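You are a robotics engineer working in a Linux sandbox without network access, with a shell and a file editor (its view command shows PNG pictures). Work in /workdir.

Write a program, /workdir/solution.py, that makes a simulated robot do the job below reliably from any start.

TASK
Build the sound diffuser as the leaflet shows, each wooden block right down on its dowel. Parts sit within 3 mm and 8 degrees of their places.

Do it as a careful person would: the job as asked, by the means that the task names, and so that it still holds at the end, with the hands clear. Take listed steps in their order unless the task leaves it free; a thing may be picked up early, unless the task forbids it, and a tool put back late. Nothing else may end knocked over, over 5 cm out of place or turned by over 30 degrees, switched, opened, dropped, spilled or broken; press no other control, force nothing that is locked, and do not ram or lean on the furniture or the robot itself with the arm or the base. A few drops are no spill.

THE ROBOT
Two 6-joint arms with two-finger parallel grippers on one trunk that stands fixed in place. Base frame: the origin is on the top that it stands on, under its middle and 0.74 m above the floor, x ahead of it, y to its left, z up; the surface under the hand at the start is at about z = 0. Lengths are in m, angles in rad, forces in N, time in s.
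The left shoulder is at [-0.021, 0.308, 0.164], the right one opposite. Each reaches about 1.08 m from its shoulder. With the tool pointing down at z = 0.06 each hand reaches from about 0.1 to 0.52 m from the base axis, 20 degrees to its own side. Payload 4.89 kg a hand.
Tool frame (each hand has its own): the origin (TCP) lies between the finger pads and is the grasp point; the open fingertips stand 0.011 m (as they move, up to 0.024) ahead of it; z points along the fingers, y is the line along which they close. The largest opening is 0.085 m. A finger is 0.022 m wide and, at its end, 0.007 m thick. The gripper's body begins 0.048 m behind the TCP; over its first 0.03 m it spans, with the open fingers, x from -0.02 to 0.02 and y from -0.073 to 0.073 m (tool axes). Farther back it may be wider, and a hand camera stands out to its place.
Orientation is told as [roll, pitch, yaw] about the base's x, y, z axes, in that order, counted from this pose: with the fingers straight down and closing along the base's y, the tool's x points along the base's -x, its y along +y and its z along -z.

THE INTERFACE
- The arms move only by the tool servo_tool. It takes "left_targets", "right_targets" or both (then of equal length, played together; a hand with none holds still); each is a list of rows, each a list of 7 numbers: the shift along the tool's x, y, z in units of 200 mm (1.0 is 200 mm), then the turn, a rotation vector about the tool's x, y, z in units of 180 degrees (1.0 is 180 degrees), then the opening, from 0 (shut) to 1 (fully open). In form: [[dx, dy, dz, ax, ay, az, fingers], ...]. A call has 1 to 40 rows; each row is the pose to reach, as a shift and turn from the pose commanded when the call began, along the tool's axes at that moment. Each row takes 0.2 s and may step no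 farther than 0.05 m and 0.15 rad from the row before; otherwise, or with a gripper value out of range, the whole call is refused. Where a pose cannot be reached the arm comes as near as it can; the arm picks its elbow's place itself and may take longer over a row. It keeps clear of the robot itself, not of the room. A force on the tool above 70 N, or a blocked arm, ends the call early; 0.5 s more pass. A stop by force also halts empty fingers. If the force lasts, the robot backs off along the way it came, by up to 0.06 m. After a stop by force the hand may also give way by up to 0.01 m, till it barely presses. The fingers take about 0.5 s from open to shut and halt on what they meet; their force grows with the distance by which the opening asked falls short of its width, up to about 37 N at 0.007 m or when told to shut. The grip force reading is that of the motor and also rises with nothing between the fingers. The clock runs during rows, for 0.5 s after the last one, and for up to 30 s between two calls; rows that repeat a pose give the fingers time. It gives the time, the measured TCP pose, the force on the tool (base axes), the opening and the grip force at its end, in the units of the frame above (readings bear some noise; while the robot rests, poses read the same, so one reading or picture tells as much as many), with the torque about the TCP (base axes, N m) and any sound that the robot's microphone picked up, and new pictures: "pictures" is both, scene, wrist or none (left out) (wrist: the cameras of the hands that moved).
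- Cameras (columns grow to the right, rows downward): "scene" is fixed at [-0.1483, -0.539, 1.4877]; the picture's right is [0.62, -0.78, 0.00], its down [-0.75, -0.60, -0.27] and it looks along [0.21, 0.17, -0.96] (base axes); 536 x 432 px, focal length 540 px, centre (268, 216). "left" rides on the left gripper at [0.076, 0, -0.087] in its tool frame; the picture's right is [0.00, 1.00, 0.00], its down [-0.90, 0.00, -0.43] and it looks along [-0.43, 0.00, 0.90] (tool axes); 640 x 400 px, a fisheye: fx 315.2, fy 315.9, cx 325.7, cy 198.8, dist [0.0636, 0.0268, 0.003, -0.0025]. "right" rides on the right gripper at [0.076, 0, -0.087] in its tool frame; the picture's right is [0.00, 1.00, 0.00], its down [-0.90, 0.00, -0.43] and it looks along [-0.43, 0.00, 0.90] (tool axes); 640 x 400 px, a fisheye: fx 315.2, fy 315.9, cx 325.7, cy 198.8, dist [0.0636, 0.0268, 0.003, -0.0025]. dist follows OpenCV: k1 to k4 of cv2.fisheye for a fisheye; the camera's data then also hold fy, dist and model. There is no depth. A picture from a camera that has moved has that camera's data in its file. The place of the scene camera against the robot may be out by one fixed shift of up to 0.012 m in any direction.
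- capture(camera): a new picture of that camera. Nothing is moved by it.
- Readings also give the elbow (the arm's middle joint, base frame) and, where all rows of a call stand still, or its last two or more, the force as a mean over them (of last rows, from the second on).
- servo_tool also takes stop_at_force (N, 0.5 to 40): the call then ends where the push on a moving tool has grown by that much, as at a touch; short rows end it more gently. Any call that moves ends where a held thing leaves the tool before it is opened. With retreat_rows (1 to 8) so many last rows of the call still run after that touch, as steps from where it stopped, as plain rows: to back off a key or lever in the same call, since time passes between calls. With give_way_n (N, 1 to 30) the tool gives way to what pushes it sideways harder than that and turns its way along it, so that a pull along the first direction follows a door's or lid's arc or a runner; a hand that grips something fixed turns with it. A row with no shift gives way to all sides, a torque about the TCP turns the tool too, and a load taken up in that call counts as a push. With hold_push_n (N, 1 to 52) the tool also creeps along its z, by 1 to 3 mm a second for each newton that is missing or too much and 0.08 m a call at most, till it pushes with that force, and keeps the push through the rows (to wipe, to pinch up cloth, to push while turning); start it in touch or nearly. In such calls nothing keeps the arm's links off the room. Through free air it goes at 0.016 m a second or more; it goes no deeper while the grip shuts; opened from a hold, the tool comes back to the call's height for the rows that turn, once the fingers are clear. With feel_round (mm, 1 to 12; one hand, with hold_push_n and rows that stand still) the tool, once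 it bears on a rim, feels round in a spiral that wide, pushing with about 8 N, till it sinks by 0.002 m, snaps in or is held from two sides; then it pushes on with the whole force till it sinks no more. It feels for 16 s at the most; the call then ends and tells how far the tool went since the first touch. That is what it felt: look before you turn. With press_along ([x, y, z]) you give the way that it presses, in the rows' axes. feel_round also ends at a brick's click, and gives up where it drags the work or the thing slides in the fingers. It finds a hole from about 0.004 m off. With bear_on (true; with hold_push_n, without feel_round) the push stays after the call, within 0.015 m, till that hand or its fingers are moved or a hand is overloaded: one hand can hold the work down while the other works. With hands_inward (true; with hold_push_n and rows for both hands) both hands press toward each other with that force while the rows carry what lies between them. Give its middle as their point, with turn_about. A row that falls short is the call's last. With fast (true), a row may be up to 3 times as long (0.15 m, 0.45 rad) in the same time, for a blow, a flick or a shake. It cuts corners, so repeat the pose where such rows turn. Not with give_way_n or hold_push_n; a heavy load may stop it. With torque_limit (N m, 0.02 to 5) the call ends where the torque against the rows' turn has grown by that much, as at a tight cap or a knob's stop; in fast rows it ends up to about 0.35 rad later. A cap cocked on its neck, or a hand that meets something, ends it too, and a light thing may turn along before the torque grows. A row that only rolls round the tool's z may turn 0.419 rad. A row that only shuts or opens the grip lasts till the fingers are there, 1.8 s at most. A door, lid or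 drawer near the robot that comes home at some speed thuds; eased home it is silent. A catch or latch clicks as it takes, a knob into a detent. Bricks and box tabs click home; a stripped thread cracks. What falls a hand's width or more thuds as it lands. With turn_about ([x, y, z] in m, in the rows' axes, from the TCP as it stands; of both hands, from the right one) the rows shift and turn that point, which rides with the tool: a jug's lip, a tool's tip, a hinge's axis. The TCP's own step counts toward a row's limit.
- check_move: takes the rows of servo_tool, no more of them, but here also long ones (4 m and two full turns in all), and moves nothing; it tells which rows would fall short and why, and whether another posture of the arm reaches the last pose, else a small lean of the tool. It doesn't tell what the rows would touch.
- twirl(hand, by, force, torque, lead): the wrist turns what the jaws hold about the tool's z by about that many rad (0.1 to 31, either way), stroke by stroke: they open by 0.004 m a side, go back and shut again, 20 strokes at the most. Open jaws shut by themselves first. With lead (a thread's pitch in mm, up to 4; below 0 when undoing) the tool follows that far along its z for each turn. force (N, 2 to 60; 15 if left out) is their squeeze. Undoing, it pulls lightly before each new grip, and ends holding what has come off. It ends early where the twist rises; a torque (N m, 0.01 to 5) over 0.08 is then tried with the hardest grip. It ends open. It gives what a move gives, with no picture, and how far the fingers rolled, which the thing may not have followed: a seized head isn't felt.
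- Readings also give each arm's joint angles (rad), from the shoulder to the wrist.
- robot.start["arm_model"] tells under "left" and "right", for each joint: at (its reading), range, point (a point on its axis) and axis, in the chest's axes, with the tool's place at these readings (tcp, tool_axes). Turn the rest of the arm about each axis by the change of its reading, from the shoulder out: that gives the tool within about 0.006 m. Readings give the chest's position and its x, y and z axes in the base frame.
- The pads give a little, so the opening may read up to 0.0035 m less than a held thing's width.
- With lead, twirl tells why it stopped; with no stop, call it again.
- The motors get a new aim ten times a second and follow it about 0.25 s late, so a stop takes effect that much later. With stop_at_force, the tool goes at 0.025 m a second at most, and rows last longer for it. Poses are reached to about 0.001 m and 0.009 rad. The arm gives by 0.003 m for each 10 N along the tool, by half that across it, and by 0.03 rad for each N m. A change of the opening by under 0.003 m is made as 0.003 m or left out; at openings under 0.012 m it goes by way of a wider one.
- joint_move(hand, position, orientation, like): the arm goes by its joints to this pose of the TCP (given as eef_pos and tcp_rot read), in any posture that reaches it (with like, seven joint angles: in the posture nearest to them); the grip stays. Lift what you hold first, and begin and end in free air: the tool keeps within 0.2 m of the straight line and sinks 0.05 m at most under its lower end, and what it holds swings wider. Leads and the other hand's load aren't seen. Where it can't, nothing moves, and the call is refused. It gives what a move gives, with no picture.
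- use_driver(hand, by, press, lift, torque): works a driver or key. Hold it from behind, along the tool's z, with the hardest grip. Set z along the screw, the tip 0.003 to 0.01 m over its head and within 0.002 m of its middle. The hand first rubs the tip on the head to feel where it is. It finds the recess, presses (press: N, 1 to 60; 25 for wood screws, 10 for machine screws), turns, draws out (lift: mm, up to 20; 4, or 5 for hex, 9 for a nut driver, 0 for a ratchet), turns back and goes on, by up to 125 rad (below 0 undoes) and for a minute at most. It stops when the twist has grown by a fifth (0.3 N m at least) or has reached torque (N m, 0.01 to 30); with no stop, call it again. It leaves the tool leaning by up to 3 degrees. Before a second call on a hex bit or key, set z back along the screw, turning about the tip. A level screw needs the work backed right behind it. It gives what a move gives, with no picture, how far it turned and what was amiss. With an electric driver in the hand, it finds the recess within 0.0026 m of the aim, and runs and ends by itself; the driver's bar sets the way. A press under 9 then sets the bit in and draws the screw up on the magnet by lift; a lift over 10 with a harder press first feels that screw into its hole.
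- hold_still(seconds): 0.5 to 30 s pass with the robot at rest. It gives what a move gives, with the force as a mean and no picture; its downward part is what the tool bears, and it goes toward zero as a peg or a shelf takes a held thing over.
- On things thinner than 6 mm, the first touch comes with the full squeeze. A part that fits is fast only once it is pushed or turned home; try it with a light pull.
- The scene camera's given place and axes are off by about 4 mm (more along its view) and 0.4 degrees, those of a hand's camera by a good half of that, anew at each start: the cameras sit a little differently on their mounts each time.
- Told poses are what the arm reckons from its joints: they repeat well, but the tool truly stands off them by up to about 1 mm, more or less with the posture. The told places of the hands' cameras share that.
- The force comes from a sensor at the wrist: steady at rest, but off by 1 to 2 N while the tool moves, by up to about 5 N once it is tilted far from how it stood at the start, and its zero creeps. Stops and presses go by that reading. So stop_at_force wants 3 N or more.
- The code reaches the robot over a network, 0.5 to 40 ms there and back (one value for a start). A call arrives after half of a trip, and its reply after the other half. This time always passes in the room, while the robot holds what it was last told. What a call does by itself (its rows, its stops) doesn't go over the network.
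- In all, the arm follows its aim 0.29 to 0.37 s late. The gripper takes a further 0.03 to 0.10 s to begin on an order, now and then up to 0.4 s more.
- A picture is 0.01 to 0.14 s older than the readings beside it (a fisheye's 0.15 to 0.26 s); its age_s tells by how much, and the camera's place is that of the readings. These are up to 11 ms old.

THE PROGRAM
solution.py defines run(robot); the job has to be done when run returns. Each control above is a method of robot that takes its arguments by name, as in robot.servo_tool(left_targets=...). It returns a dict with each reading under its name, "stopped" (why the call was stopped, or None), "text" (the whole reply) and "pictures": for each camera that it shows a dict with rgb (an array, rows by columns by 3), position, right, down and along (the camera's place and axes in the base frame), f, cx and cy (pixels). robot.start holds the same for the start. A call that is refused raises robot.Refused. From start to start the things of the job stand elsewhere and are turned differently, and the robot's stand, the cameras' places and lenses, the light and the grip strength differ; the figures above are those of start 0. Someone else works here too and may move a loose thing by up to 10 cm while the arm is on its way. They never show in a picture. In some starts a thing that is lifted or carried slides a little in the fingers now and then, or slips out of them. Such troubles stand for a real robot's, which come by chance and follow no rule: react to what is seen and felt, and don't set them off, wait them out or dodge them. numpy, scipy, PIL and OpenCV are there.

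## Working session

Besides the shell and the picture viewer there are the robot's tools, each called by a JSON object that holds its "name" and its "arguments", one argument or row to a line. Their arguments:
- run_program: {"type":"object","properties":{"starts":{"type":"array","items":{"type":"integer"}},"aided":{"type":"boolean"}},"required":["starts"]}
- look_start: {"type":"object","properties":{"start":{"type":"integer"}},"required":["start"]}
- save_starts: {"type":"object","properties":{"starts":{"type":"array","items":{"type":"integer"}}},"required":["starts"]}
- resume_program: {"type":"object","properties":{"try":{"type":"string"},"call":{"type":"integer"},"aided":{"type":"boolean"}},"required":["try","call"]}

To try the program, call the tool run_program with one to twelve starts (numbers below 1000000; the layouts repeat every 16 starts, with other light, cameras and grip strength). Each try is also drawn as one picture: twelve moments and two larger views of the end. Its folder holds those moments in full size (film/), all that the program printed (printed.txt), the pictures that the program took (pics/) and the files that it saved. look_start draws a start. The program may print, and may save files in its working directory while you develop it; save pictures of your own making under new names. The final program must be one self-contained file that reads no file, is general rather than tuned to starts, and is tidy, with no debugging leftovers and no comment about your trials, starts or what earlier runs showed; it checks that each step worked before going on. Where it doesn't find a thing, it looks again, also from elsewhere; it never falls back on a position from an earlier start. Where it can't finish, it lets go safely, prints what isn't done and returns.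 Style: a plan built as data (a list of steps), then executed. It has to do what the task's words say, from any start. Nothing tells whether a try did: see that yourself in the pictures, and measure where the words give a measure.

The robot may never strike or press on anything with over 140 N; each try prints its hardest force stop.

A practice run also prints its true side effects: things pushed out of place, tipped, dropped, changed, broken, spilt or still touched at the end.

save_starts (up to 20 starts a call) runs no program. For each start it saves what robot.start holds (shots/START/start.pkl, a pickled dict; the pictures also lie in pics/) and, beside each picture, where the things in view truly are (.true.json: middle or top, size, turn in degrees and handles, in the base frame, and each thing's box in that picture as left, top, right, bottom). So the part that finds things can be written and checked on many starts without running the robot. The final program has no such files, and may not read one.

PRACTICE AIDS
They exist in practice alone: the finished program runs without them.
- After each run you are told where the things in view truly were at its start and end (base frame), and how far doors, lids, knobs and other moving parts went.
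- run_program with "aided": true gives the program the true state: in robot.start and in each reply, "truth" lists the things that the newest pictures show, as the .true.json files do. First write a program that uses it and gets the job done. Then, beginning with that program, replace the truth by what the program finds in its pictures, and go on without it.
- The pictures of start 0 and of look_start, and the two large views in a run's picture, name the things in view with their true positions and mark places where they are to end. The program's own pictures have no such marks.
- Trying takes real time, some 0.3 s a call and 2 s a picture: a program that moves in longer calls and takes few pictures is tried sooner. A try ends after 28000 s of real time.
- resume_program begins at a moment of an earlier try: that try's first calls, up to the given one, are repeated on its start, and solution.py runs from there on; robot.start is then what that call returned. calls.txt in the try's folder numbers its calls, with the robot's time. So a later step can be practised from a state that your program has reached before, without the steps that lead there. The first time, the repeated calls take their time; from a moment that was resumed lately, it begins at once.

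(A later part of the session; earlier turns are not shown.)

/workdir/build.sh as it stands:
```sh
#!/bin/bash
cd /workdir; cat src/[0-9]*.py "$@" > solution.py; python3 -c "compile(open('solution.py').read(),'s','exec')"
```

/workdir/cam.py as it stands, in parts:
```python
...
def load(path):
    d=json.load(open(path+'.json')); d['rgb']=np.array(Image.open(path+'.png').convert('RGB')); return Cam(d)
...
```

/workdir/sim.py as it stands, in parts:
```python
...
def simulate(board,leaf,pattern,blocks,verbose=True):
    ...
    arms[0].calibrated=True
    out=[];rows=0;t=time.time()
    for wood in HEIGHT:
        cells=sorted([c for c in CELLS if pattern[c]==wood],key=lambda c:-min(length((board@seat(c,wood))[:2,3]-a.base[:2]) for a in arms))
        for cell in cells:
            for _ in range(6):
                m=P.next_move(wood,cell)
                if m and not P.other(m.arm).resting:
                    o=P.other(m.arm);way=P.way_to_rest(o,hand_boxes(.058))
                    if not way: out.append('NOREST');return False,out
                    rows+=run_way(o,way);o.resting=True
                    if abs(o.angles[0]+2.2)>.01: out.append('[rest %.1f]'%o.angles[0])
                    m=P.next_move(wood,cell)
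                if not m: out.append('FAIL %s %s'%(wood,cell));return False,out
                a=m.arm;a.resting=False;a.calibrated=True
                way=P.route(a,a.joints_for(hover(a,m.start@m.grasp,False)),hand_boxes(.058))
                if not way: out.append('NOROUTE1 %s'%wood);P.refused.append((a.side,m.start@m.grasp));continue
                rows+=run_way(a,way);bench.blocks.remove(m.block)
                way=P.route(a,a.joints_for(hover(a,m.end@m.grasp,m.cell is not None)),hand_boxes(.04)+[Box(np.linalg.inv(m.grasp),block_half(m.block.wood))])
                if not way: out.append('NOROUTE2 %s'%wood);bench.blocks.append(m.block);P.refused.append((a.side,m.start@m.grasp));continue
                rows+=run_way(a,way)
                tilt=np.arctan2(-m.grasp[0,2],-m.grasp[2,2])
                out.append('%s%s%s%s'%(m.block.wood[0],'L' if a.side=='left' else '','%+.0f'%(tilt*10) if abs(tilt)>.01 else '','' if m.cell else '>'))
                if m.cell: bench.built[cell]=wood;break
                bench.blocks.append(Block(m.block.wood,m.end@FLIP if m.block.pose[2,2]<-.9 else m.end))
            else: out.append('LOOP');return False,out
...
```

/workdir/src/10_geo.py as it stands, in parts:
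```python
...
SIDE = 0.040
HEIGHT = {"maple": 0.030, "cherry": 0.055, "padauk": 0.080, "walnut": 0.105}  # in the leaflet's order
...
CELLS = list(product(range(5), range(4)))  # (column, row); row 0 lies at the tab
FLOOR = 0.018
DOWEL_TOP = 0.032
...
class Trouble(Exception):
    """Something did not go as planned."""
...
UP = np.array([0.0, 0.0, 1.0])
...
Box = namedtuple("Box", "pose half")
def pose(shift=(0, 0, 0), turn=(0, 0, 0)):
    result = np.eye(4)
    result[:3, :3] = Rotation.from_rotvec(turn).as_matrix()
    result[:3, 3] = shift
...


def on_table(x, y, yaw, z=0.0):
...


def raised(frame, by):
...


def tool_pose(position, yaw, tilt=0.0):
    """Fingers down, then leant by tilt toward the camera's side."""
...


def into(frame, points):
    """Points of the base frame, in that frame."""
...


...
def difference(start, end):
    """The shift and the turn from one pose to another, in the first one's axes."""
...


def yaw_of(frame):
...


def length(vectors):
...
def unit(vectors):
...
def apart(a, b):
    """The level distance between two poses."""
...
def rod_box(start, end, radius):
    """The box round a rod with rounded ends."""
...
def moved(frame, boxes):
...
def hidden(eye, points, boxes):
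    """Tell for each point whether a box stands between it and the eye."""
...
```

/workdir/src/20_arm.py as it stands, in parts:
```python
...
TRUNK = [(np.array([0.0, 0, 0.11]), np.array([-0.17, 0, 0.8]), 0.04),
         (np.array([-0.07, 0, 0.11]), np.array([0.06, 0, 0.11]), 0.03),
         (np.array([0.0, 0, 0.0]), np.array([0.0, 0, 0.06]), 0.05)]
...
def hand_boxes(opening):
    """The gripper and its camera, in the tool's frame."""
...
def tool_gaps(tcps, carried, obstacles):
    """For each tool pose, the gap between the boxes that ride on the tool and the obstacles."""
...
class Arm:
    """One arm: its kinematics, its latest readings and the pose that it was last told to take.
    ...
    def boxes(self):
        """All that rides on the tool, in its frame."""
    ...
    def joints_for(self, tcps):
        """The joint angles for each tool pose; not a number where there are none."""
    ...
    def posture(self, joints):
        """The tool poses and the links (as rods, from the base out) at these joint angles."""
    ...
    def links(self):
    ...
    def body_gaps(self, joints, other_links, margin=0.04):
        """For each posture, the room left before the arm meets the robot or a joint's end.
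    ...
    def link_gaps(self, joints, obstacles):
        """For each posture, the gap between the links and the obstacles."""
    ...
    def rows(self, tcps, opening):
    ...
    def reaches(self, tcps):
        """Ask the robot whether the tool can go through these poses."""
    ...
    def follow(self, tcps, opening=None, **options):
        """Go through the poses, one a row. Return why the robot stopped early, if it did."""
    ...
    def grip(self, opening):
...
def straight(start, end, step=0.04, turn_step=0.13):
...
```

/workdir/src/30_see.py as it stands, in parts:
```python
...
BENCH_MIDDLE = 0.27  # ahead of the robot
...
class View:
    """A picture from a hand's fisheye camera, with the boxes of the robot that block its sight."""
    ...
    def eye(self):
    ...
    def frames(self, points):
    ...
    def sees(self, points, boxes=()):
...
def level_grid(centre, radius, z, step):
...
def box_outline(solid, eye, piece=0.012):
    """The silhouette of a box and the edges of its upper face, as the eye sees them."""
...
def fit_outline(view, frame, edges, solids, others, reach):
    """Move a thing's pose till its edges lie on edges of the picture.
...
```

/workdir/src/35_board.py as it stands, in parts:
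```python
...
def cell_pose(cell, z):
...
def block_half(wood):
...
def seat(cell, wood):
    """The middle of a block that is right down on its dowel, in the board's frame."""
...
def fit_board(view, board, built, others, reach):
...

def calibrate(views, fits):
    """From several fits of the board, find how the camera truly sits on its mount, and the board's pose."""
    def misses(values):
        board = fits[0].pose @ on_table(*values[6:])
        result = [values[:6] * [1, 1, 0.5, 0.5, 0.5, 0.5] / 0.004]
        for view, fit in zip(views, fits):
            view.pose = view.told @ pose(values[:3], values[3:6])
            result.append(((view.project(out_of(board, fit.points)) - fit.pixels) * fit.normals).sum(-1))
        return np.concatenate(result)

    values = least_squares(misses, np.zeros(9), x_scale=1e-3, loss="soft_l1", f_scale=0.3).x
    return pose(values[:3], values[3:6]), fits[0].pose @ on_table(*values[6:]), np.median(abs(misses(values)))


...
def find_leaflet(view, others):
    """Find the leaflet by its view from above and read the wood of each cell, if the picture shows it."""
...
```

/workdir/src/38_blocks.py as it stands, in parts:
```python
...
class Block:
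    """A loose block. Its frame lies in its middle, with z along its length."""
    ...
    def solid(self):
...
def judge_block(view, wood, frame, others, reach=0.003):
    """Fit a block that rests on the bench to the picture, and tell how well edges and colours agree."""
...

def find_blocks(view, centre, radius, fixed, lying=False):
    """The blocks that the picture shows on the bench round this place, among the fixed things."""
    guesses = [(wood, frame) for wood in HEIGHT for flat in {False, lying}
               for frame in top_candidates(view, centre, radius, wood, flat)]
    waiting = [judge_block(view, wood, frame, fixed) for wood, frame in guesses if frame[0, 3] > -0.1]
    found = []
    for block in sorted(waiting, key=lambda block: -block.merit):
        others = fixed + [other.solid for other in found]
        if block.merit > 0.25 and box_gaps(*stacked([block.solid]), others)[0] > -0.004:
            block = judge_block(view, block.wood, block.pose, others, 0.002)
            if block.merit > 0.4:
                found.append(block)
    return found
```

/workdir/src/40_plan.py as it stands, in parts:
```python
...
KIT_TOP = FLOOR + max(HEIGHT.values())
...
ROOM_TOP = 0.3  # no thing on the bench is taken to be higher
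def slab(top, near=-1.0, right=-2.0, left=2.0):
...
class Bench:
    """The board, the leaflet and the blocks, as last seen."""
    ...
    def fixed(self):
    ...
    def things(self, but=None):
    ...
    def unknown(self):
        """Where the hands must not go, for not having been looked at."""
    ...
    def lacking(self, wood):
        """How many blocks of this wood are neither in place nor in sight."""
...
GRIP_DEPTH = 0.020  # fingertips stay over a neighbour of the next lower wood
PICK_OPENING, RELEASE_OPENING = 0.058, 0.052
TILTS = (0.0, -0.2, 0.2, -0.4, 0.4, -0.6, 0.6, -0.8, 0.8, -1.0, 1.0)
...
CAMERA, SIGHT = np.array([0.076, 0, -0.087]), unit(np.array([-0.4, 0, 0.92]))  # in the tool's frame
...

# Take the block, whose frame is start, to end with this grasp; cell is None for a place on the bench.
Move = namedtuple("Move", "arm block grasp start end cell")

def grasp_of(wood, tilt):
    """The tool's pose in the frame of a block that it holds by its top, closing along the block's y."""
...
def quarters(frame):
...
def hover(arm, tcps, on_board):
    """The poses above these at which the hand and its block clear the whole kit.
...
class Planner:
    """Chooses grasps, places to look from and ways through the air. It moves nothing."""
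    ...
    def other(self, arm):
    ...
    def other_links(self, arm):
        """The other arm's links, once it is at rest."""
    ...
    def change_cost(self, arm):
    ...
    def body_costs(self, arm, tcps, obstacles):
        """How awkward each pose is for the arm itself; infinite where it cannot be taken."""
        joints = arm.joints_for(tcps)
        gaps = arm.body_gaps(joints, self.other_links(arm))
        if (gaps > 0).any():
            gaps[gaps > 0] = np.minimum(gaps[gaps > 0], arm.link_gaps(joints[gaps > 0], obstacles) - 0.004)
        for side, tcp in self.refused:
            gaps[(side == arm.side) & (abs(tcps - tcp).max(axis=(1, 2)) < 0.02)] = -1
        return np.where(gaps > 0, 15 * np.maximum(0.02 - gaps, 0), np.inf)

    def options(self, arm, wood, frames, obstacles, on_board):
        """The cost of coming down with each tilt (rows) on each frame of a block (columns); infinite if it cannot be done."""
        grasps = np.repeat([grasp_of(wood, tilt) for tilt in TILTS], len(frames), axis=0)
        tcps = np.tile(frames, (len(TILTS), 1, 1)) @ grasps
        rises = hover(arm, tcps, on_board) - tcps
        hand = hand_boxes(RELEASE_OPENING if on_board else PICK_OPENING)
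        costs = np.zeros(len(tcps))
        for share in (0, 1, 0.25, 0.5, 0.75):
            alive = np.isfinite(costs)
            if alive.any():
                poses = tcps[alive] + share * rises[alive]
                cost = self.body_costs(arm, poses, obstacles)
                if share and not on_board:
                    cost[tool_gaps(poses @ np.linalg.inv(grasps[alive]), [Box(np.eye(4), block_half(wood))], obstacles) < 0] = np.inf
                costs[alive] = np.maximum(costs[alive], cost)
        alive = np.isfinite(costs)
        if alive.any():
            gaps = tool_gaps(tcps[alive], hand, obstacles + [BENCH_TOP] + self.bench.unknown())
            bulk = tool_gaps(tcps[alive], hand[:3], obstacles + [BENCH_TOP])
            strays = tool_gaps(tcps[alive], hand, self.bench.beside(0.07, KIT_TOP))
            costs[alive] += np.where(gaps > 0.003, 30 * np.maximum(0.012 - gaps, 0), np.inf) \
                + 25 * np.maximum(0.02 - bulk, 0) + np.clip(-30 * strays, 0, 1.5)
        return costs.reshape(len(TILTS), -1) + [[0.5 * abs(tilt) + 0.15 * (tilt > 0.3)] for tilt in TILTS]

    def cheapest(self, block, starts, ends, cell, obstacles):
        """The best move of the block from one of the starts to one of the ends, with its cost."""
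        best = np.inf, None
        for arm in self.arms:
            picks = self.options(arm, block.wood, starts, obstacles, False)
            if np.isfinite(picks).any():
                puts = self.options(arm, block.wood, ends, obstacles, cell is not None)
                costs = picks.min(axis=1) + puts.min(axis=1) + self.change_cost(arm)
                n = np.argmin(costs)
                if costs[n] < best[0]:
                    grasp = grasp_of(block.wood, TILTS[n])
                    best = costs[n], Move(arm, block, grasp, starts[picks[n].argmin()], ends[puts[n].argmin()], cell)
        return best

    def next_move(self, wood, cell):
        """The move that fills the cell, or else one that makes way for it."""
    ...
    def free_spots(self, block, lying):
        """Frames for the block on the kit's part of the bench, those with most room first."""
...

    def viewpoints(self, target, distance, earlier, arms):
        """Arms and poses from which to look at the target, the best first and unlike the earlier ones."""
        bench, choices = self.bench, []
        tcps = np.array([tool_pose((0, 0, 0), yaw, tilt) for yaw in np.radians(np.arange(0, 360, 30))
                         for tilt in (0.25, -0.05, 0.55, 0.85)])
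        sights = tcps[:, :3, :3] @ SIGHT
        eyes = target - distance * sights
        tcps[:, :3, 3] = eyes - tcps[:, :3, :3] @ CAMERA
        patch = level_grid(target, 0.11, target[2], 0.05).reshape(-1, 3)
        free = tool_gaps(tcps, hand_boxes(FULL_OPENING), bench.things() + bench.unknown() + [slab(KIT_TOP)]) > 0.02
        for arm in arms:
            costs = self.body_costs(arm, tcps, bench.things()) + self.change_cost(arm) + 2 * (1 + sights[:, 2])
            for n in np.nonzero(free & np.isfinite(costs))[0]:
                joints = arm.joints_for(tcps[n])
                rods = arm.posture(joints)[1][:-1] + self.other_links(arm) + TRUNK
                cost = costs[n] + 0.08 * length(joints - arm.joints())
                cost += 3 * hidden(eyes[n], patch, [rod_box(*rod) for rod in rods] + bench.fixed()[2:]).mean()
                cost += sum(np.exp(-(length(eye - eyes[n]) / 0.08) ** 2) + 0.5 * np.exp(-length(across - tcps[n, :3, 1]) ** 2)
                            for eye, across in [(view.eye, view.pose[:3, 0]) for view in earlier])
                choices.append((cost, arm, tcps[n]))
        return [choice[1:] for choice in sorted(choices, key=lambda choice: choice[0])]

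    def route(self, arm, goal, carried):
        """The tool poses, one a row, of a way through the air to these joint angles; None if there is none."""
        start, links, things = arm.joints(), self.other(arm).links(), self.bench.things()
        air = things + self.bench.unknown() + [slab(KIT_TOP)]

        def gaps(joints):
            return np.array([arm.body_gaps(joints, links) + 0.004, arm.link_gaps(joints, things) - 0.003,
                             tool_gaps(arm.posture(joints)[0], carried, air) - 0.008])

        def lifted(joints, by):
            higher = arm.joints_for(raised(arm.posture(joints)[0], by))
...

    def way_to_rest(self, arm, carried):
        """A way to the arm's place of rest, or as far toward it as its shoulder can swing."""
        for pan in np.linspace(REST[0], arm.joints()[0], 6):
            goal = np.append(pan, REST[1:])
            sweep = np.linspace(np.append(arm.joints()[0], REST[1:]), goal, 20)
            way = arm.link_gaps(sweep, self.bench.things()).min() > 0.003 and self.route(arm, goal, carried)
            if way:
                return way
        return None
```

```bash
cd /workdir && python3 - <<'EOF'
p='src/40_plan.py';s=open(p).read()
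s=s.replace('''# Take the block, whose frame is start, to end with this grasp; cell is None for a place on the bench.
Move = namedtuple("Move", "arm block grasp start end cell")''','''# Take the block, whose frame is start, to end with the tool at this tilt; cell is None for a place on the bench.
Move = namedtuple("Move", "arm block tilt start end cell")''')
s=s.replace('''        joints = arm.joints_for(tcps)
        gaps = arm.body_gaps(joints, self.other_links(arm))
        if (gaps > 0).any():
            gaps[gaps > 0] = np.minimum(gaps[gaps > 0], arm.link_gaps(joints[gaps > 0], obstacles) - 0.004)
        for side, tcp in self.refused:
            gaps[(side == arm.side) & (abs(tcps - tcp).max(axis=(1, 2)) < 0.02)] = -1
        return np.where(gaps > 0, 15 * np.maximum(0.02 - gaps, 0), np.inf)

    def options(self, arm, wood, frames, obstacles, on_board):
        """The cost of coming down with each tilt (rows) on each frame of a block (columns); infinite if it cannot be done."""
        grasps = np.repeat([grasp_of(wood, tilt) for tilt in TILTS], len(frames), axis=0)
        tcps = np.tile(frames, (len(TILTS), 1, 1)) @ grasps
''','''        joints, links = arm.joints_for(tcps), self.other_links(arm)
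        costs = np.full(len(tcps), np.inf)
        open_ = arm.body_gaps(joints, links, margin=0.012) > 0
        for side, tcp in self.refused:
            open_ &= (side != arm.side) | (abs(tcps - tcp).max(axis=(1, 2)) > 0.02)
        if open_.any():
            room = arm.link_gaps(joints[open_], obstacles) - 0.004
            gaps = np.minimum(room, arm.body_gaps(joints[open_], links))
            costs[open_] = np.where(room > 0, 15 * np.maximum(0.02 - gaps, 0) + 60 * np.maximum(-gaps, 0), np.inf)
        return costs

    def options(self, arm, wood, frames, obstacles, on_board, tilts=TILTS):
        """The cost of coming down with each tilt (rows) on each frame of a block (columns); infinite if it cannot be done."""
        grasps = np.repeat([grasp_of(wood, tilt) for tilt in tilts], len(frames), axis=0)
        tcps = np.tile(frames, (len(tilts), 1, 1)) @ grasps
''')
s=s.replace("open_","able")
s=s.replace('''        return costs.reshape(len(TILTS), -1) + [[0.5 * abs(tilt) + 0.15 * (tilt > 0.3)] for tilt in TILTS]
''','''        return costs.reshape(len(tilts), -1) + [[0.5 * abs(tilt) + 0.15 * (tilt > 0.3)] for tilt in tilts]

    def best_frame(self, move, frames, on_board):
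        """The frame for the block that suits the move's arm and tilt best, or None."""
        costs = self.options(move.arm, move.block.wood, frames, self.bench.things(move.block), on_board, [move.tilt])[0]
        return frames[costs.argmin()] if np.isfinite(costs).any() else None
''')
s=s.replace('''                    grasp = grasp_of(block.wood, TILTS[n])
                    best = costs[n], Move(arm, block, grasp, starts''','''                    best = costs[n], Move(arm, block, TILTS[n], starts''')
i=s.index('    def viewpoints(');j=s.index('    def route(')
s=s[:i]+'''    def viewpoints(self, target, distance, earlier, arms, sight):
        """Arms and poses from which to look at the target along the sight, the best first and unlike the earlier ones."""
        bench, choices = self.bench, []
        yaws, tilts, ranges = np.array(list(product(np.radians(np.arange(0, 360, 30)), (0.25, -0.05, 0.55, 0.85, -0.4), (1, 1.35)))).T
        tcps = np.array([tool_pose((0, 0, 0), yaw, tilt) for yaw, tilt in zip(yaws, tilts)])
        sights = tcps[:, :3, :3] @ SIGHT
        eyes = target - distance * ranges[:, None] * sights
        tcps[:, :3, 3] = eyes - tcps[:, :3, :3] @ CAMERA
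        patch = level_grid(target, 0.11, target[2], 0.05).reshape(-1, 3)
        for arm in arms:
            free = tool_gaps(tcps, arm.boxes(), bench.things() + bench.unknown() + [slab(KIT_TOP)]) > 0.02
            costs = self.body_costs(arm, tcps, bench.things()) + self.change_cost(arm) + 2 * (ranges - sights @ sight)
            for n in np.nonzero(free & np.isfinite(costs))[0]:
                joints = arm.joints_for(tcps[n])
                rods = arm.posture(joints)[1][:-1] + self.other_links(arm) + TRUNK
                cost = costs[n] + 0.08 * length(joints - arm.joints())
                cost += 3 * hidden(eyes[n], patch, [rod_box(*rod) for rod in rods] + bench.fixed()[2:]).mean()
                cost += sum(np.exp(-(length(view.eye - eyes[n]) / 0.08) ** 2)
                            + 0.5 * np.exp(-length(view.pose[:3, 0] - tcps[n, :3, 1]) ** 2) for view in earlier[-4:])
                choices.append((cost, arm, tcps[n]))
        return [choice[1:] for choice in sorted(choices, key=lambda choice: choice[0])]

'''+s[j:]
s=s.replace("def route(self, arm, goal, carried):","def route(self, arm, goal):")
s=s.replace("start, links, things = arm.joints(), self.other(arm).links(), self.bench.things()","start, links, things, carried = arm.joints(), self.other(arm).links(), self.bench.things(), arm.boxes()")
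s=s.replace("arm.body_gaps(joints, links) + 0.004,","arm.body_gaps(joints, links),")
s=s.replace("def way_to_rest(self, arm, carried):","def way_to_rest(self, arm):").replace("self.route(arm, goal, carried)","self.route(arm, goal)")
open(p,'w').write(s)

p='src/38_blocks.py';s=open(p).read()
s=s.replace('''def find_blocks(''','''def fit_block(view, wood, frame, others, reach):
    """Fit a block in any pose to the picture; the reach is along its own axes."""
    edges = into(frame, box_outline(Box(frame, block_half(wood)), view.eye, 0.007))
    return fit_outline(view, frame, edges, [Box(np.eye(4), block_half(wood))], others, reach)


def find_blocks(''')
s=s.replace("            if block.merit > 0.4:\n","            if block.merit > 0.62:\n")
open(p,'w').write(s)

p='sim.py';s=open(p).read()
s=s.replace("P.way_to_rest(o,hand_boxes(.058))","P.way_to_rest(o)")
s=s.replace("a=m.arm;a.resting=False","a=m.arm;g=grasp_of(m.block.wood,m.tilt);a.load=None;a.opening=.058;a.resting=False").replace("m.grasp","g")
s=s.replace("False)),hand_boxes(.058))","False)))").replace(",hand_boxes(.04)+[Box(np.linalg.inv(g),block_half(m.block.wood))])",")")
s=s.replace("bench.blocks.remove(m.block)","bench.blocks.remove(m.block);a.load=Block(m.block.wood,np.linalg.inv(g))")
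s=s.replace("                tilt=np.arctan2(-g[0,2],-g[2,2])\n","                tilt=m.tilt;a.load=None\n")
open(p,'w').write(s)
EOF
cat > src/50_job.py <<'EOF'
# ------------------------------------------------------------------ the job

GRIP_OPENING = 0.030
TOUCH = 8.0  # newtons
BENCH_DEPTH = 0.56


class Builder:
    """Carries out the steps of the plan. A step raises Trouble if it cannot be seen to have worked."""

    def __init__(self, robot):
        self.arms = [Arm(robot, side) for side in ("right", "left")]
        self.bench = Bench()
        self.planner = Planner(self.arms, self.bench)
        self.views = []  # of the survey

    # moving

    def rest(self, arm):
        if not arm.resting:
            self.fly(arm, self.planner.way_to_rest(arm))
            arm.resting = True

    def travel(self, arm, tcp, opening=None):
        """Go through the air to this pose, once the other arm has made room."""
        self.rest(self.planner.other(arm))
        way = self.planner.route(arm, arm.joints_for(tcp))
        arm.resting = arm.resting and not way
        self.fly(arm, way, opening)

    def fly(self, arm, way, opening=None):
        if not way:
            raise Trouble(f"the {arm.side} arm has no clear way")
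        stop = arm.follow(way, opening)
        if arm.load and not arm.holding:
            raise Trouble(f"the {arm.load.wood} block slipped from the fingers")
        if stop or length(difference(arm.tcp, way[-1])[0]) > 0.01:
            arm.aim = arm.tcp
            raise Trouble(f"the {arm.side} arm was held up on its way")

    def lower(self, arm, tcp, height, on_board, **options):
        """Come down toward the pose, feeling for a touch, to this height over it. Tell whether the tool got there."""
        arm.perch = hover(arm, tcp, on_board)
        way = (arm.perch - tcp) / (arm.perch - tcp)[2, 3]
        start, end = tcp + way * (arm.aim[2, 3] - tcp[2, 3]), tcp + way * height
        arm.follow(straight(arm.aim, start) + straight(start, end), stop_at_force=TOUCH, **options)
        if arm.load and not arm.holding:
            raise Trouble(f"the {arm.load.wood} block slipped from the fingers")
        return arm.tcp[2, 3] < tcp[2, 3] + max(height, 0) + 0.002

    def rise(self, arm):
        if arm.perch is not None:
            perch, arm.perch = arm.perch, None
            self.fly(arm, straight(arm.aim, perch))

    # looking

    def look(self, arm):
        picture = arm.picture()
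        rods = arm.links()[:-1] + self.planner.other(arm).links() + TRUNK
        blinds = moved(arm.tcp, hand_boxes(arm.width)) + [rod_box(*rod) for rod in rods]
        return View(picture, arm.mount, blinds, self.bench.things())

    def look_at(self, target, distance, earlier=(), arms=None, sight=-UP):
        """A picture of the target from a new side, or None if no hand can get there."""
        arms = arms or [arm for arm in self.arms if arm.load] or self.arms
        for arm, tcp in self.planner.viewpoints(target, distance, earlier, arms, sight)[:6]:
            try:
                self.travel(arm, tcp)
                return self.look(arm)
            except Trouble:
                if arm.load and not arm.holding:
                    raise
        return None

    def search(self, around, spread, distance, sight=-UP):
        """Yield pictures and their targets round a place, always of the spots that were seen least."""
        spots = level_grid((BENCH_DEPTH / 2, around[1]), 0.9, 0.03, 0.04).reshape(-1, 3)
        spots = spots[(spots[:, 0] > 0) & (spots[:, 0] < BENCH_DEPTH)]
        worth = np.exp(-length(spots[:, :2] - around) / spread)
        nearby = np.exp(-(length(spots[:, None] - spots) / 0.12) ** 2)
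        views = []
        for _ in range(14):
            n = np.argmax(nearby @ worth / np.sqrt(nearby.sum(axis=1)))
            worth *= 1 - 0.6 * nearby[n]
            view = self.look_at(spots[n], distance, views, sight=sight)
            if view:
                yield view, spots[n]
                views.append(view)
                worth[view.sees(spots, self.bench.things()) & (length(spots - view.eye) < 1.3 * distance)] *= 0.25

    def take_in(self, view, centre, radius, lying=False):
        """Bring what is known of the blocks round this place in line with the picture."""
        bench = self.bench
        known = [block for block in bench.blocks if length(block.pose[:2, 3] - centre[:2]) < radius]
        for block in known:
            others = bench.fixed() + [other.solid for other in bench.blocks if other is not block and not other.missing]
            seen = judge_block(view, block.wood, block.pose, others, 0.005)
            if seen.merit > 0.45:
                if block.missing or seen.distance < max(block.distance, 0.3):
                    block.pose, block.distance = seen.pose, seen.distance
                block.missing = False
            elif seen.distance < max(block.distance, 0.3):
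                block.missing = True
        present = [block.solid for block in bench.blocks if not block.missing]
        for block in find_blocks(view, centre, radius, bench.fixed() + present, lying):
            bench.blocks.append(block)
            bench.extent.append(block.pose[:2, 3])
        bench.blocks = [block for block in bench.blocks if not block.missing or bench.lacking(block.wood) > 0]

    def follow_board(self, view, others=()):
        """Measure the board anew. Tell whether it still lies where it lay."""
        bench = self.bench
        others = [block.solid for block in bench.blocks] + list(others)
        fit = fit_board(view, bench.board, bench.built, others, (0.004, 0.004, 0, 0, 0, 0.02))
        if fit.support > 0.55:
            bench.board = fit.pose
        return fit.support > 0.55

    def follow_load(self, arm, view):
        """Measure how the block sits in the fingers."""
        frame = arm.tcp @ arm.load.pose
        for reach in ((0.006, 0, 0.012, 0, 0.12, 0), (0.001, 0.001, 0.001, 0.005, 0.01, 0.01)):
            fit = fit_block(view, arm.load.wood, frame, [], reach)
            frame = fit.pose
        if fit.support > 0.5:
            arm.load.pose = np.linalg.inv(arm.tcp) @ frame
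        return fit.support > 0.5

    # the steps of the survey

    def lift_hands(self):
        for arm in self.arms:
            self.fly(arm, straight(arm.aim, raised(arm.aim, max(ROOM_TOP + 0.12 - arm.aim[2, 3], 0))))

    def find_board(self):
        bench = self.bench
        around = (BENCH_MIDDLE, -0.25) if bench.board is None else bench.board[:2, 3]
        for view, _ in self.search(around, 0.25, 0.42):
            board = find_board(view, bench.built)
            if board is not None:
                bench.board = board
                bench.extent.append(board[:2, 3])
                return
        raise Trouble("the board was not found")

    def calibrate(self, arm):
        """Learn how the hand's camera sits, from pictures of the board from several sides."""
        bench, views, fits = self.bench, [], []
        for _ in range(9):
            view = self.look_at(raised(bench.board, DOWEL_TOP)[:3, 3], 0.27, views, [arm])
            fit = view and fit_board(view, bench.board, bench.built, [], (0.01, 0.01, 0.008, 0, 0, 0.04))
            if not fit or fit.support < 0.55:
                self.find_board()
                continue
            views, fits = views[-3:] + [view], fits[-3:] + [fit]
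            if len(views) == 4:
                board = on_table(*fits[0].pose[:2, 3], yaw_of(fits[0].pose))
                mount, board, _ = calibrate(views, fits, board)
                fits = [fit_board(view, board, bench.built, [], (0.002, 0.002, 0, 0, 0, 0.01)) for view in views]
                mount, board, miss = calibrate(views, fits, board)
                if miss < 0.4:
                    arm.mount, arm.calibrated, bench.board = mount, True, board
                    return
        raise Trouble(f"the {arm.side} camera could not be calibrated")

    def calibrate_nearer_camera(self):
        self.calibrate(min(self.arms, key=lambda arm: length(arm.base - self.bench.board[:3, 3])))

    def read_leaflet(self):
        for view, _ in self.search((0.46, self.bench.board[1, 3]), 0.15, 0.33, unit(np.array([0.6, 0, -0.8]))):
            self.bench.leaflet = find_leaflet(view, [])
            if self.bench.leaflet:
                return
        raise Trouble("the leaflet could not be read")

    def find_blocks(self, woods=tuple(HEIGHT)):
        """Look till all blocks of these woods are accounted for, first where one was last seen."""
        bench = self.bench
        lost = [block.pose for block in bench.blocks if block.missing and block.wood in woods]
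        around, spread, distance = (lost[0], 0.08, 0.3) if lost else (bench.board, 0.5, 0.38)
        if any(bench.lacking(wood) > 0 for wood in woods):
            for view, target in self.search(around[:2, 3], spread, distance):
                self.take_in(view, target, 0.33, lying=bool(lost))
                if all(bench.lacking(wood) <= 0 for wood in woods):
                    return

    # the steps of the building

    def fill(self, cell):
        """Bring a block of the right wood onto this cell's dowel, making room or trying anew as need be."""
        wood = self.bench.leaflet.pattern[cell]
        for _ in range(14):
            self.find_blocks([wood])
            move = self.planner.next_move(wood, cell)
            if not move:
                raise Trouble(f"no {wood} block can be brought there")
            try:
                if not move.arm.calibrated:
                    self.calibrate(move.arm)
                elif not self.planner.other(move.arm).resting:
                    self.rest(self.planner.other(move.arm))
                else:
                    self.pick(move)
                    self.insert(move) if move.cell else self.put_down(move)
            except Trouble as trouble:
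                print(f"{trouble}; trying anew")
                self.free_hand(move)
            if cell in self.bench.built:
                return
        raise Trouble("too many attempts")

    def pick(self, move):
        arm, block, start = move.arm, move.block, move.start
        grasp = grasp_of(block.wood, move.tilt)
        try:
            self.travel(arm, hover(arm, start @ grasp, False), PICK_OPENING)
            self.ask_robot(arm, [start @ grasp])
        except Trouble:
            self.planner.refused.append((arm.side, start @ grasp))
            raise
        self.ask_robot(arm, (self.planner.route(arm, arm.joints_for(hover(arm, move.end @ grasp, bool(move.cell)))) or []) + [move.end @ grasp])
        for height in (GRIP_DEPTH + 0.015, 0):
            before = block.pose
            self.take_in(self.look(arm), block.pose[:3, 3], 0.13)
            start = block.pose @ np.linalg.inv(before) @ start
            if block.missing or self.planner.best_frame(move, start[None], False) is None:
                raise Trouble(f"the {block.wood} block cannot be taken as planned")
            if not self.lower(arm, start @ grasp, height, False):
                raise Trouble("the fingers met something")
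        arm.grip(GRIP_OPENING)
        if not arm.holding:
            raise Trouble(f"the fingers did not close on the {block.wood} block")
        self.bench.blocks.remove(block)
        arm.load = Block(block.wood, np.linalg.inv(grasp))
        self.rise(arm)

    def ask_robot(self, arm, tcps):
        if not arm.reaches(tcps):
            self.planner.refused.append((arm.side, tcps[-1]))
            raise Trouble(f"a pose is out of the {arm.side} arm's reach")

    def insert(self, move):
        arm, bench, wood, cell = move.arm, self.bench, move.block.wood, move.cell
        for attempt in range(6):
            end = self.planner.best_frame(move, quarters(bench.board @ seat(cell, wood)), True)
            if end is None:
                raise Trouble("the dowel is out of reach")
            self.travel(arm, hover(arm, end @ grasp_of(wood, move.tilt), True))
            if self.slide_on(arm, cell, np.linalg.inv(bench.board) @ end, **({"give_way_n": 3} if attempt > 1 else {})):
                bench.built[cell] = wood
                self.let_go(arm)
                self.check_seat(self.look(arm), cell)
                return
            self.rise(arm)
        raise Trouble(f"the {wood} block does not go onto its dowel")

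    def slide_on(self, arm, cell, place, **options):
        """Lower the block to its place on the board, measuring both on the way. Tell whether it got right down."""
        bench = self.bench
        tops = [FLOOR + HEIGHT[wood] for other, wood in bench.built.items() if length(np.subtract(other, cell)) < 1.5]
        for height in (max(tops, default=DOWEL_TOP) - FLOOR + 0.008, -0.0015):
            view = self.look(arm)
            self.follow_load(arm, view)
            if not self.follow_board(view, moved(arm.tcp, [arm.load.solid])):
                self.rise(arm)
                self.find_board()
                return False
            tcp = bench.board @ place @ np.linalg.inv(arm.load.pose)
            if not self.lower(arm, tcp, height, True, **(options if height < 0 else {})):
                return False
        return True

    def check_seat(self, view, cell):
        bench = self.bench
        wood = bench.built[cell]
        self.follow_board(view)
        place = bench.board @ seat(cell, wood)
        others = [solid for solid in bench.things() if apart(solid.pose, place) > 0.001]
        fit = fit_block(view, wood, place, others, (0, 0, 0.015, 0, 0, 0.15))
        shift, turn = difference(place, fit.pose)
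        return fit.support > 0.5 and length(shift) < 0.003 and length(turn) < 0.1

    def put_down(self, move):
        arm, wood = move.arm, move.block.wood
        self.travel(arm, hover(arm, move.end @ grasp_of(wood, move.tilt), False))
        self.follow_load(arm, self.look(arm))
        if not self.lower(arm, move.end @ np.linalg.inv(arm.load.pose), -0.001, False):
            raise Trouble("the spot for the block is not free")
        self.bench.blocks.append(Block(wood, move.end))
        self.let_go(arm)

    def let_go(self, arm):
        arm.load = None
        arm.grip(RELEASE_OPENING)
        self.rise(arm)

    def free_hand(self, move):
        """After trouble, bring the hand back up, empty."""
        arm = move.arm
        if arm.load and not arm.holding:
            self.bench.blocks.append(Block(arm.load.wood, on_table(*arm.tcp[:2, 3], 0, SIDE / 2), missing=True))
            arm.load = None
        if not arm.load:
            self.let_go(arm)
            return
        self.rise(arm)
        end = self.planner.best_frame(move, self.planner.free_spots(move.block, False), False)
        if end is None:
            raise Trouble("there is no room to put the block down")
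        self.put_down(move._replace(end=end, cell=None))

    def withdraw(self):
        for arm in self.arms:
            self.rest(arm)


def building_steps(builder):
    """Wood by wood, as the leaflet orders; the cells far from the arms come first."""
    bench = builder.bench

    def order(cell):
        middle = bench.board @ cell_pose(cell, 0)
        return HEIGHT[bench.leaflet.pattern[cell]], -min(length(middle[:3, 3] - arm.base) for arm in builder.arms)

    return [(f"set a {bench.leaflet.pattern[cell]} block in column {cell[0] + 1}, row {cell[1] + 1}", builder.fill, cell)
            for cell in sorted(CELLS, key=order)]


def carry_out(plan):
    """Do the steps in their order. Tell whether all of them worked."""
    for number, (_, action, *arguments) in enumerate(plan):
        try:
            action(*arguments)
        except Trouble as trouble:
            print(f"Stopped: {trouble}. Not done: " + "; ".join(step[0] for step in plan[number:]) + ".")
            return False
    return True


def run(robot):
    builder = Builder(robot)
    survey = [("lift the hands", builder.lift_hands),
              ("find the board", builder.find_board),
              ("calibrate a hand's camera", builder.calibrate_nearer_camera),
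              ("read the leaflet", builder.read_leaflet),
              ("find the blocks", builder.find_blocks)]
    if carry_out(survey) and carry_out(building_steps(builder)):
        print("The diffuser is built.")
    carry_out([("withdraw the hands", builder.withdraw)])
EOF
python3 - <<'EOF'
p='/workdir/src/35_board.py';s=open(p).read()
s=s.replace('def calibrate(views, fits):','def calibrate(views, fits, guess):').replace("board = fits[0].pose @ on_table(*values[6:])","board = guess @ on_table(*values[6:])").replace("fits[0].pose @ on_table(*values[6:]), np.median","guess @ on_table(*values[6:]), np.median")
open(p,'w').write(s)
p='/workdir/src/40_plan.py';s=open(p).read()
open(p,'w').write(s)
EOF
cat > src/dbg.py <<'EOF'


# ---- debugging layer (not part of the final program)
import pickle, time, traceback, copy
np.set_printoptions(precision=4,suppress=True,linewidth=200)
LOG=open('log.txt','w');VIEWS=[];B=[None]
def L(*a):
    b=B[0];t=max(x.reply.get('clock',0) for x in b.arms) if b else 0
    print('%6.1f'%t,*a,file=LOG,flush=True)
def P(T): return '(%.4f %.4f %.4f y%.1f)'%(*T[:3,3],np.degrees(yaw_of(T)))
def D(a,b):
    s,t=difference(a,b);return '[%.1f %.1f %.1f mm %.0f %.0f %.0f mrad]'%(*(s*1e3),*(t*1e3))
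def wrap(cls,name,before=None,after=None):
    f=getattr(cls,name) if cls else globals()[name]
    def g(*a,**k):
        if before: before(*a,**k)
        try: r=f(*a,**k)
        except Trouble as e: L('  !',name,e);raise
        if after: after(r,*a,**k)
        return r
    setattr(cls,name,g) if cls else globals().__setitem__(name,g)
wrap(Builder,'__init__',after=lambda r,s,robot:B.__setitem__(0,s))
def _look(v,s,arm):
    n=len(VIEWS);VIEWS.append(1);v.n=n
    pic=dict(arm.reply['pictures'][arm.side]);pic['rgb']=cv2.imencode('.png',np.ascontiguousarray(pic['rgb']))[1]
    b=s.bench
    pickle.dump(dict(pic=pic,mount=arm.mount,blinds=[tuple(x) for x in v.blinds],tcp=arm.tcp,side=arm.side,width=arm.width,board=b.board,built=dict(b.built),leaflet=b.leaflet and tuple(b.leaflet.solid),
        blocks=[dict(vars(x)) for x in b.blocks],load=arm.load and dict(vars(arm.load)),truth=arm.reply.get('truth')),open('v%03d.pkl'%n,'wb'))
    L('  view',n,arm.side,P(arm.tcp),'cpu %.0f'%time.process_time())
wrap(Builder,'look',after=_look)
def _note(r,s,reply):
    if B[0] and (reply.get('stopped') or 'sound' in reply.get('text','')): L('   stop',P(s.tcp),reply[s.side+'_contact_force'],s.width,(reply.get('stopped') or '')[:130],[l for l in reply['text'].split('\n') if 'sound' in l])
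wrap(Arm,'note',after=_note)
for n in 'lift_hands find_board read_leaflet withdraw travel rise put_down free_hand insert'.split(): wrap(Builder,n)
wrap(Builder,'find_board',after=lambda r,s:L('board',P(s.bench.board)))
wrap(Builder,'calibrate',after=lambda r,s,a:L('cal',a.side,D(np.eye(4),a.mount),P(s.bench.board)))
wrap(None,'calibrate',after=lambda r,v,f,g:L('   miss %.2f'%r[2],['%.2f'%x.support for x in f]))
wrap(Builder,'read_leaflet',after=lambda r,s:L('leaflet',P(s.bench.leaflet.solid.pose),' '.join(''.join(s.bench.leaflet.pattern[c,r][0] for c in range(5)) for r in range(4))))
wrap(Builder,'take_in',after=lambda r,s,v,c,rad,lying=False:(rad>.2 or any(b.missing for b in s.bench.blocks) or any(s.bench.lacking(w) for w in HEIGHT)) and L('   lacking',[s.bench.lacking(w) for w in HEIGHT],'missing',[(b.wood,P(b.pose)) for b in s.bench.blocks if b.missing]))
wrap(None,'find_blocks',after=lambda r,*a,**k:r and L('   new',['%s%s %s %.2f'%(b.wood[0],'' if b.upright else '~',P(b.pose),b.merit) for b in r]))
wrap(Builder,'pick',before=lambda s,m:L('PICK',m.arm.side,m.block.wood,P(m.start),'tilt',m.tilt,'->',m.cell,P(m.end)))
wrap(None,'fit_block',after=lambda r,v,w,f,o,reach:L('    fit_block',D(f,r.pose),'%.2f'%r.support,len(r.points)))
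wrap(None,'fit_board',after=lambda r,v,f,b,o,reach:L('    fit_board',D(f,r.pose),'%.2f'%r.support,len(r.points)))
wrap(Builder,'lower',after=lambda r,s,a,t,h,ob,**k:(h<=0 or not r) and L('   lower',r,'h %.4f'%h,'dz %.1f'%(1e3*(a.tcp[2,3]-t[2,3])),a.reply[a.side+'_contact_force'],k))
wrap(Builder,'check_seat',after=lambda r,s,v,c:L('   seat',c,r))
wrap(Arm,'reaches',after=lambda r,s,t:r or L('   not reached',P(t[-1]),s.robot.check_move(**{s.side+'_targets':s.rows(t[::-(len(t)//40+1)][::-1],s.opening)})['text'][:400]))
_run=run
def run(robot):
    try: _run(robot)
    except Exception: L(traceback.format_exc());print(traceback.format_exc()[-600:])
    L('END cpu %.0f'%time.process_time())
EOF
./build.sh src/dbg.py && OMP_NUM_THREADS=1 timeout 500 python3 sim.py
```

```text
0 m m m m-2 p> c-2> m-4 c c c c-2 c-6 p p p p p w w w w w-2 rows 1235 t 20
2 m m m c> m+8 p> p> m-4 c c c c-4 c-6 p p p p-2 p w w w w-2 w-6 rows 943 t 32
5 m m m m-2 m-2 c c c c-2 c-4 p p p p-4 p-4 w w-2 w w-2 w-4 rows 938 t 12
6 m m-2 m m-2 m+4 c c c c-4 c-8 p p p p p-2 w w w w w rows 852 t 18
10 m m m-2 mL-2> m-2 p> c-2> m-4 c c c c-2 c> c-4 p p p p p-4 w w w w+2 w-4 rows 1464 t 25
11 m m m-2 m-2 p> p> c-2> m-4 c c c-2 c w> c-4 p p p p p-2 w w w w w-4 rows 1206 t 21
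12 m m m m+2 p> w> m+4 c c c c c-4 p p p p p+8 w w w w w-10> [rest 0.2] w-8> w-4 rows 1119 t 23
14 m m m mL pL> mL cL cL cL cL c-2 p p p p p w w w w w rows 1191 t 26
```

```bash
cd /workdir && ls src && wc -l solution.py
./build.sh src/dbg.py && echo built
```

```text
10_geo.py
20_arm.py
30_see.py
35_board.py
38_blocks.py
40_plan.py
50_job.py
arm0.py
dbg.py
e1.py
e2.py
e3.py
e4.py
1438 solution.py
built
```

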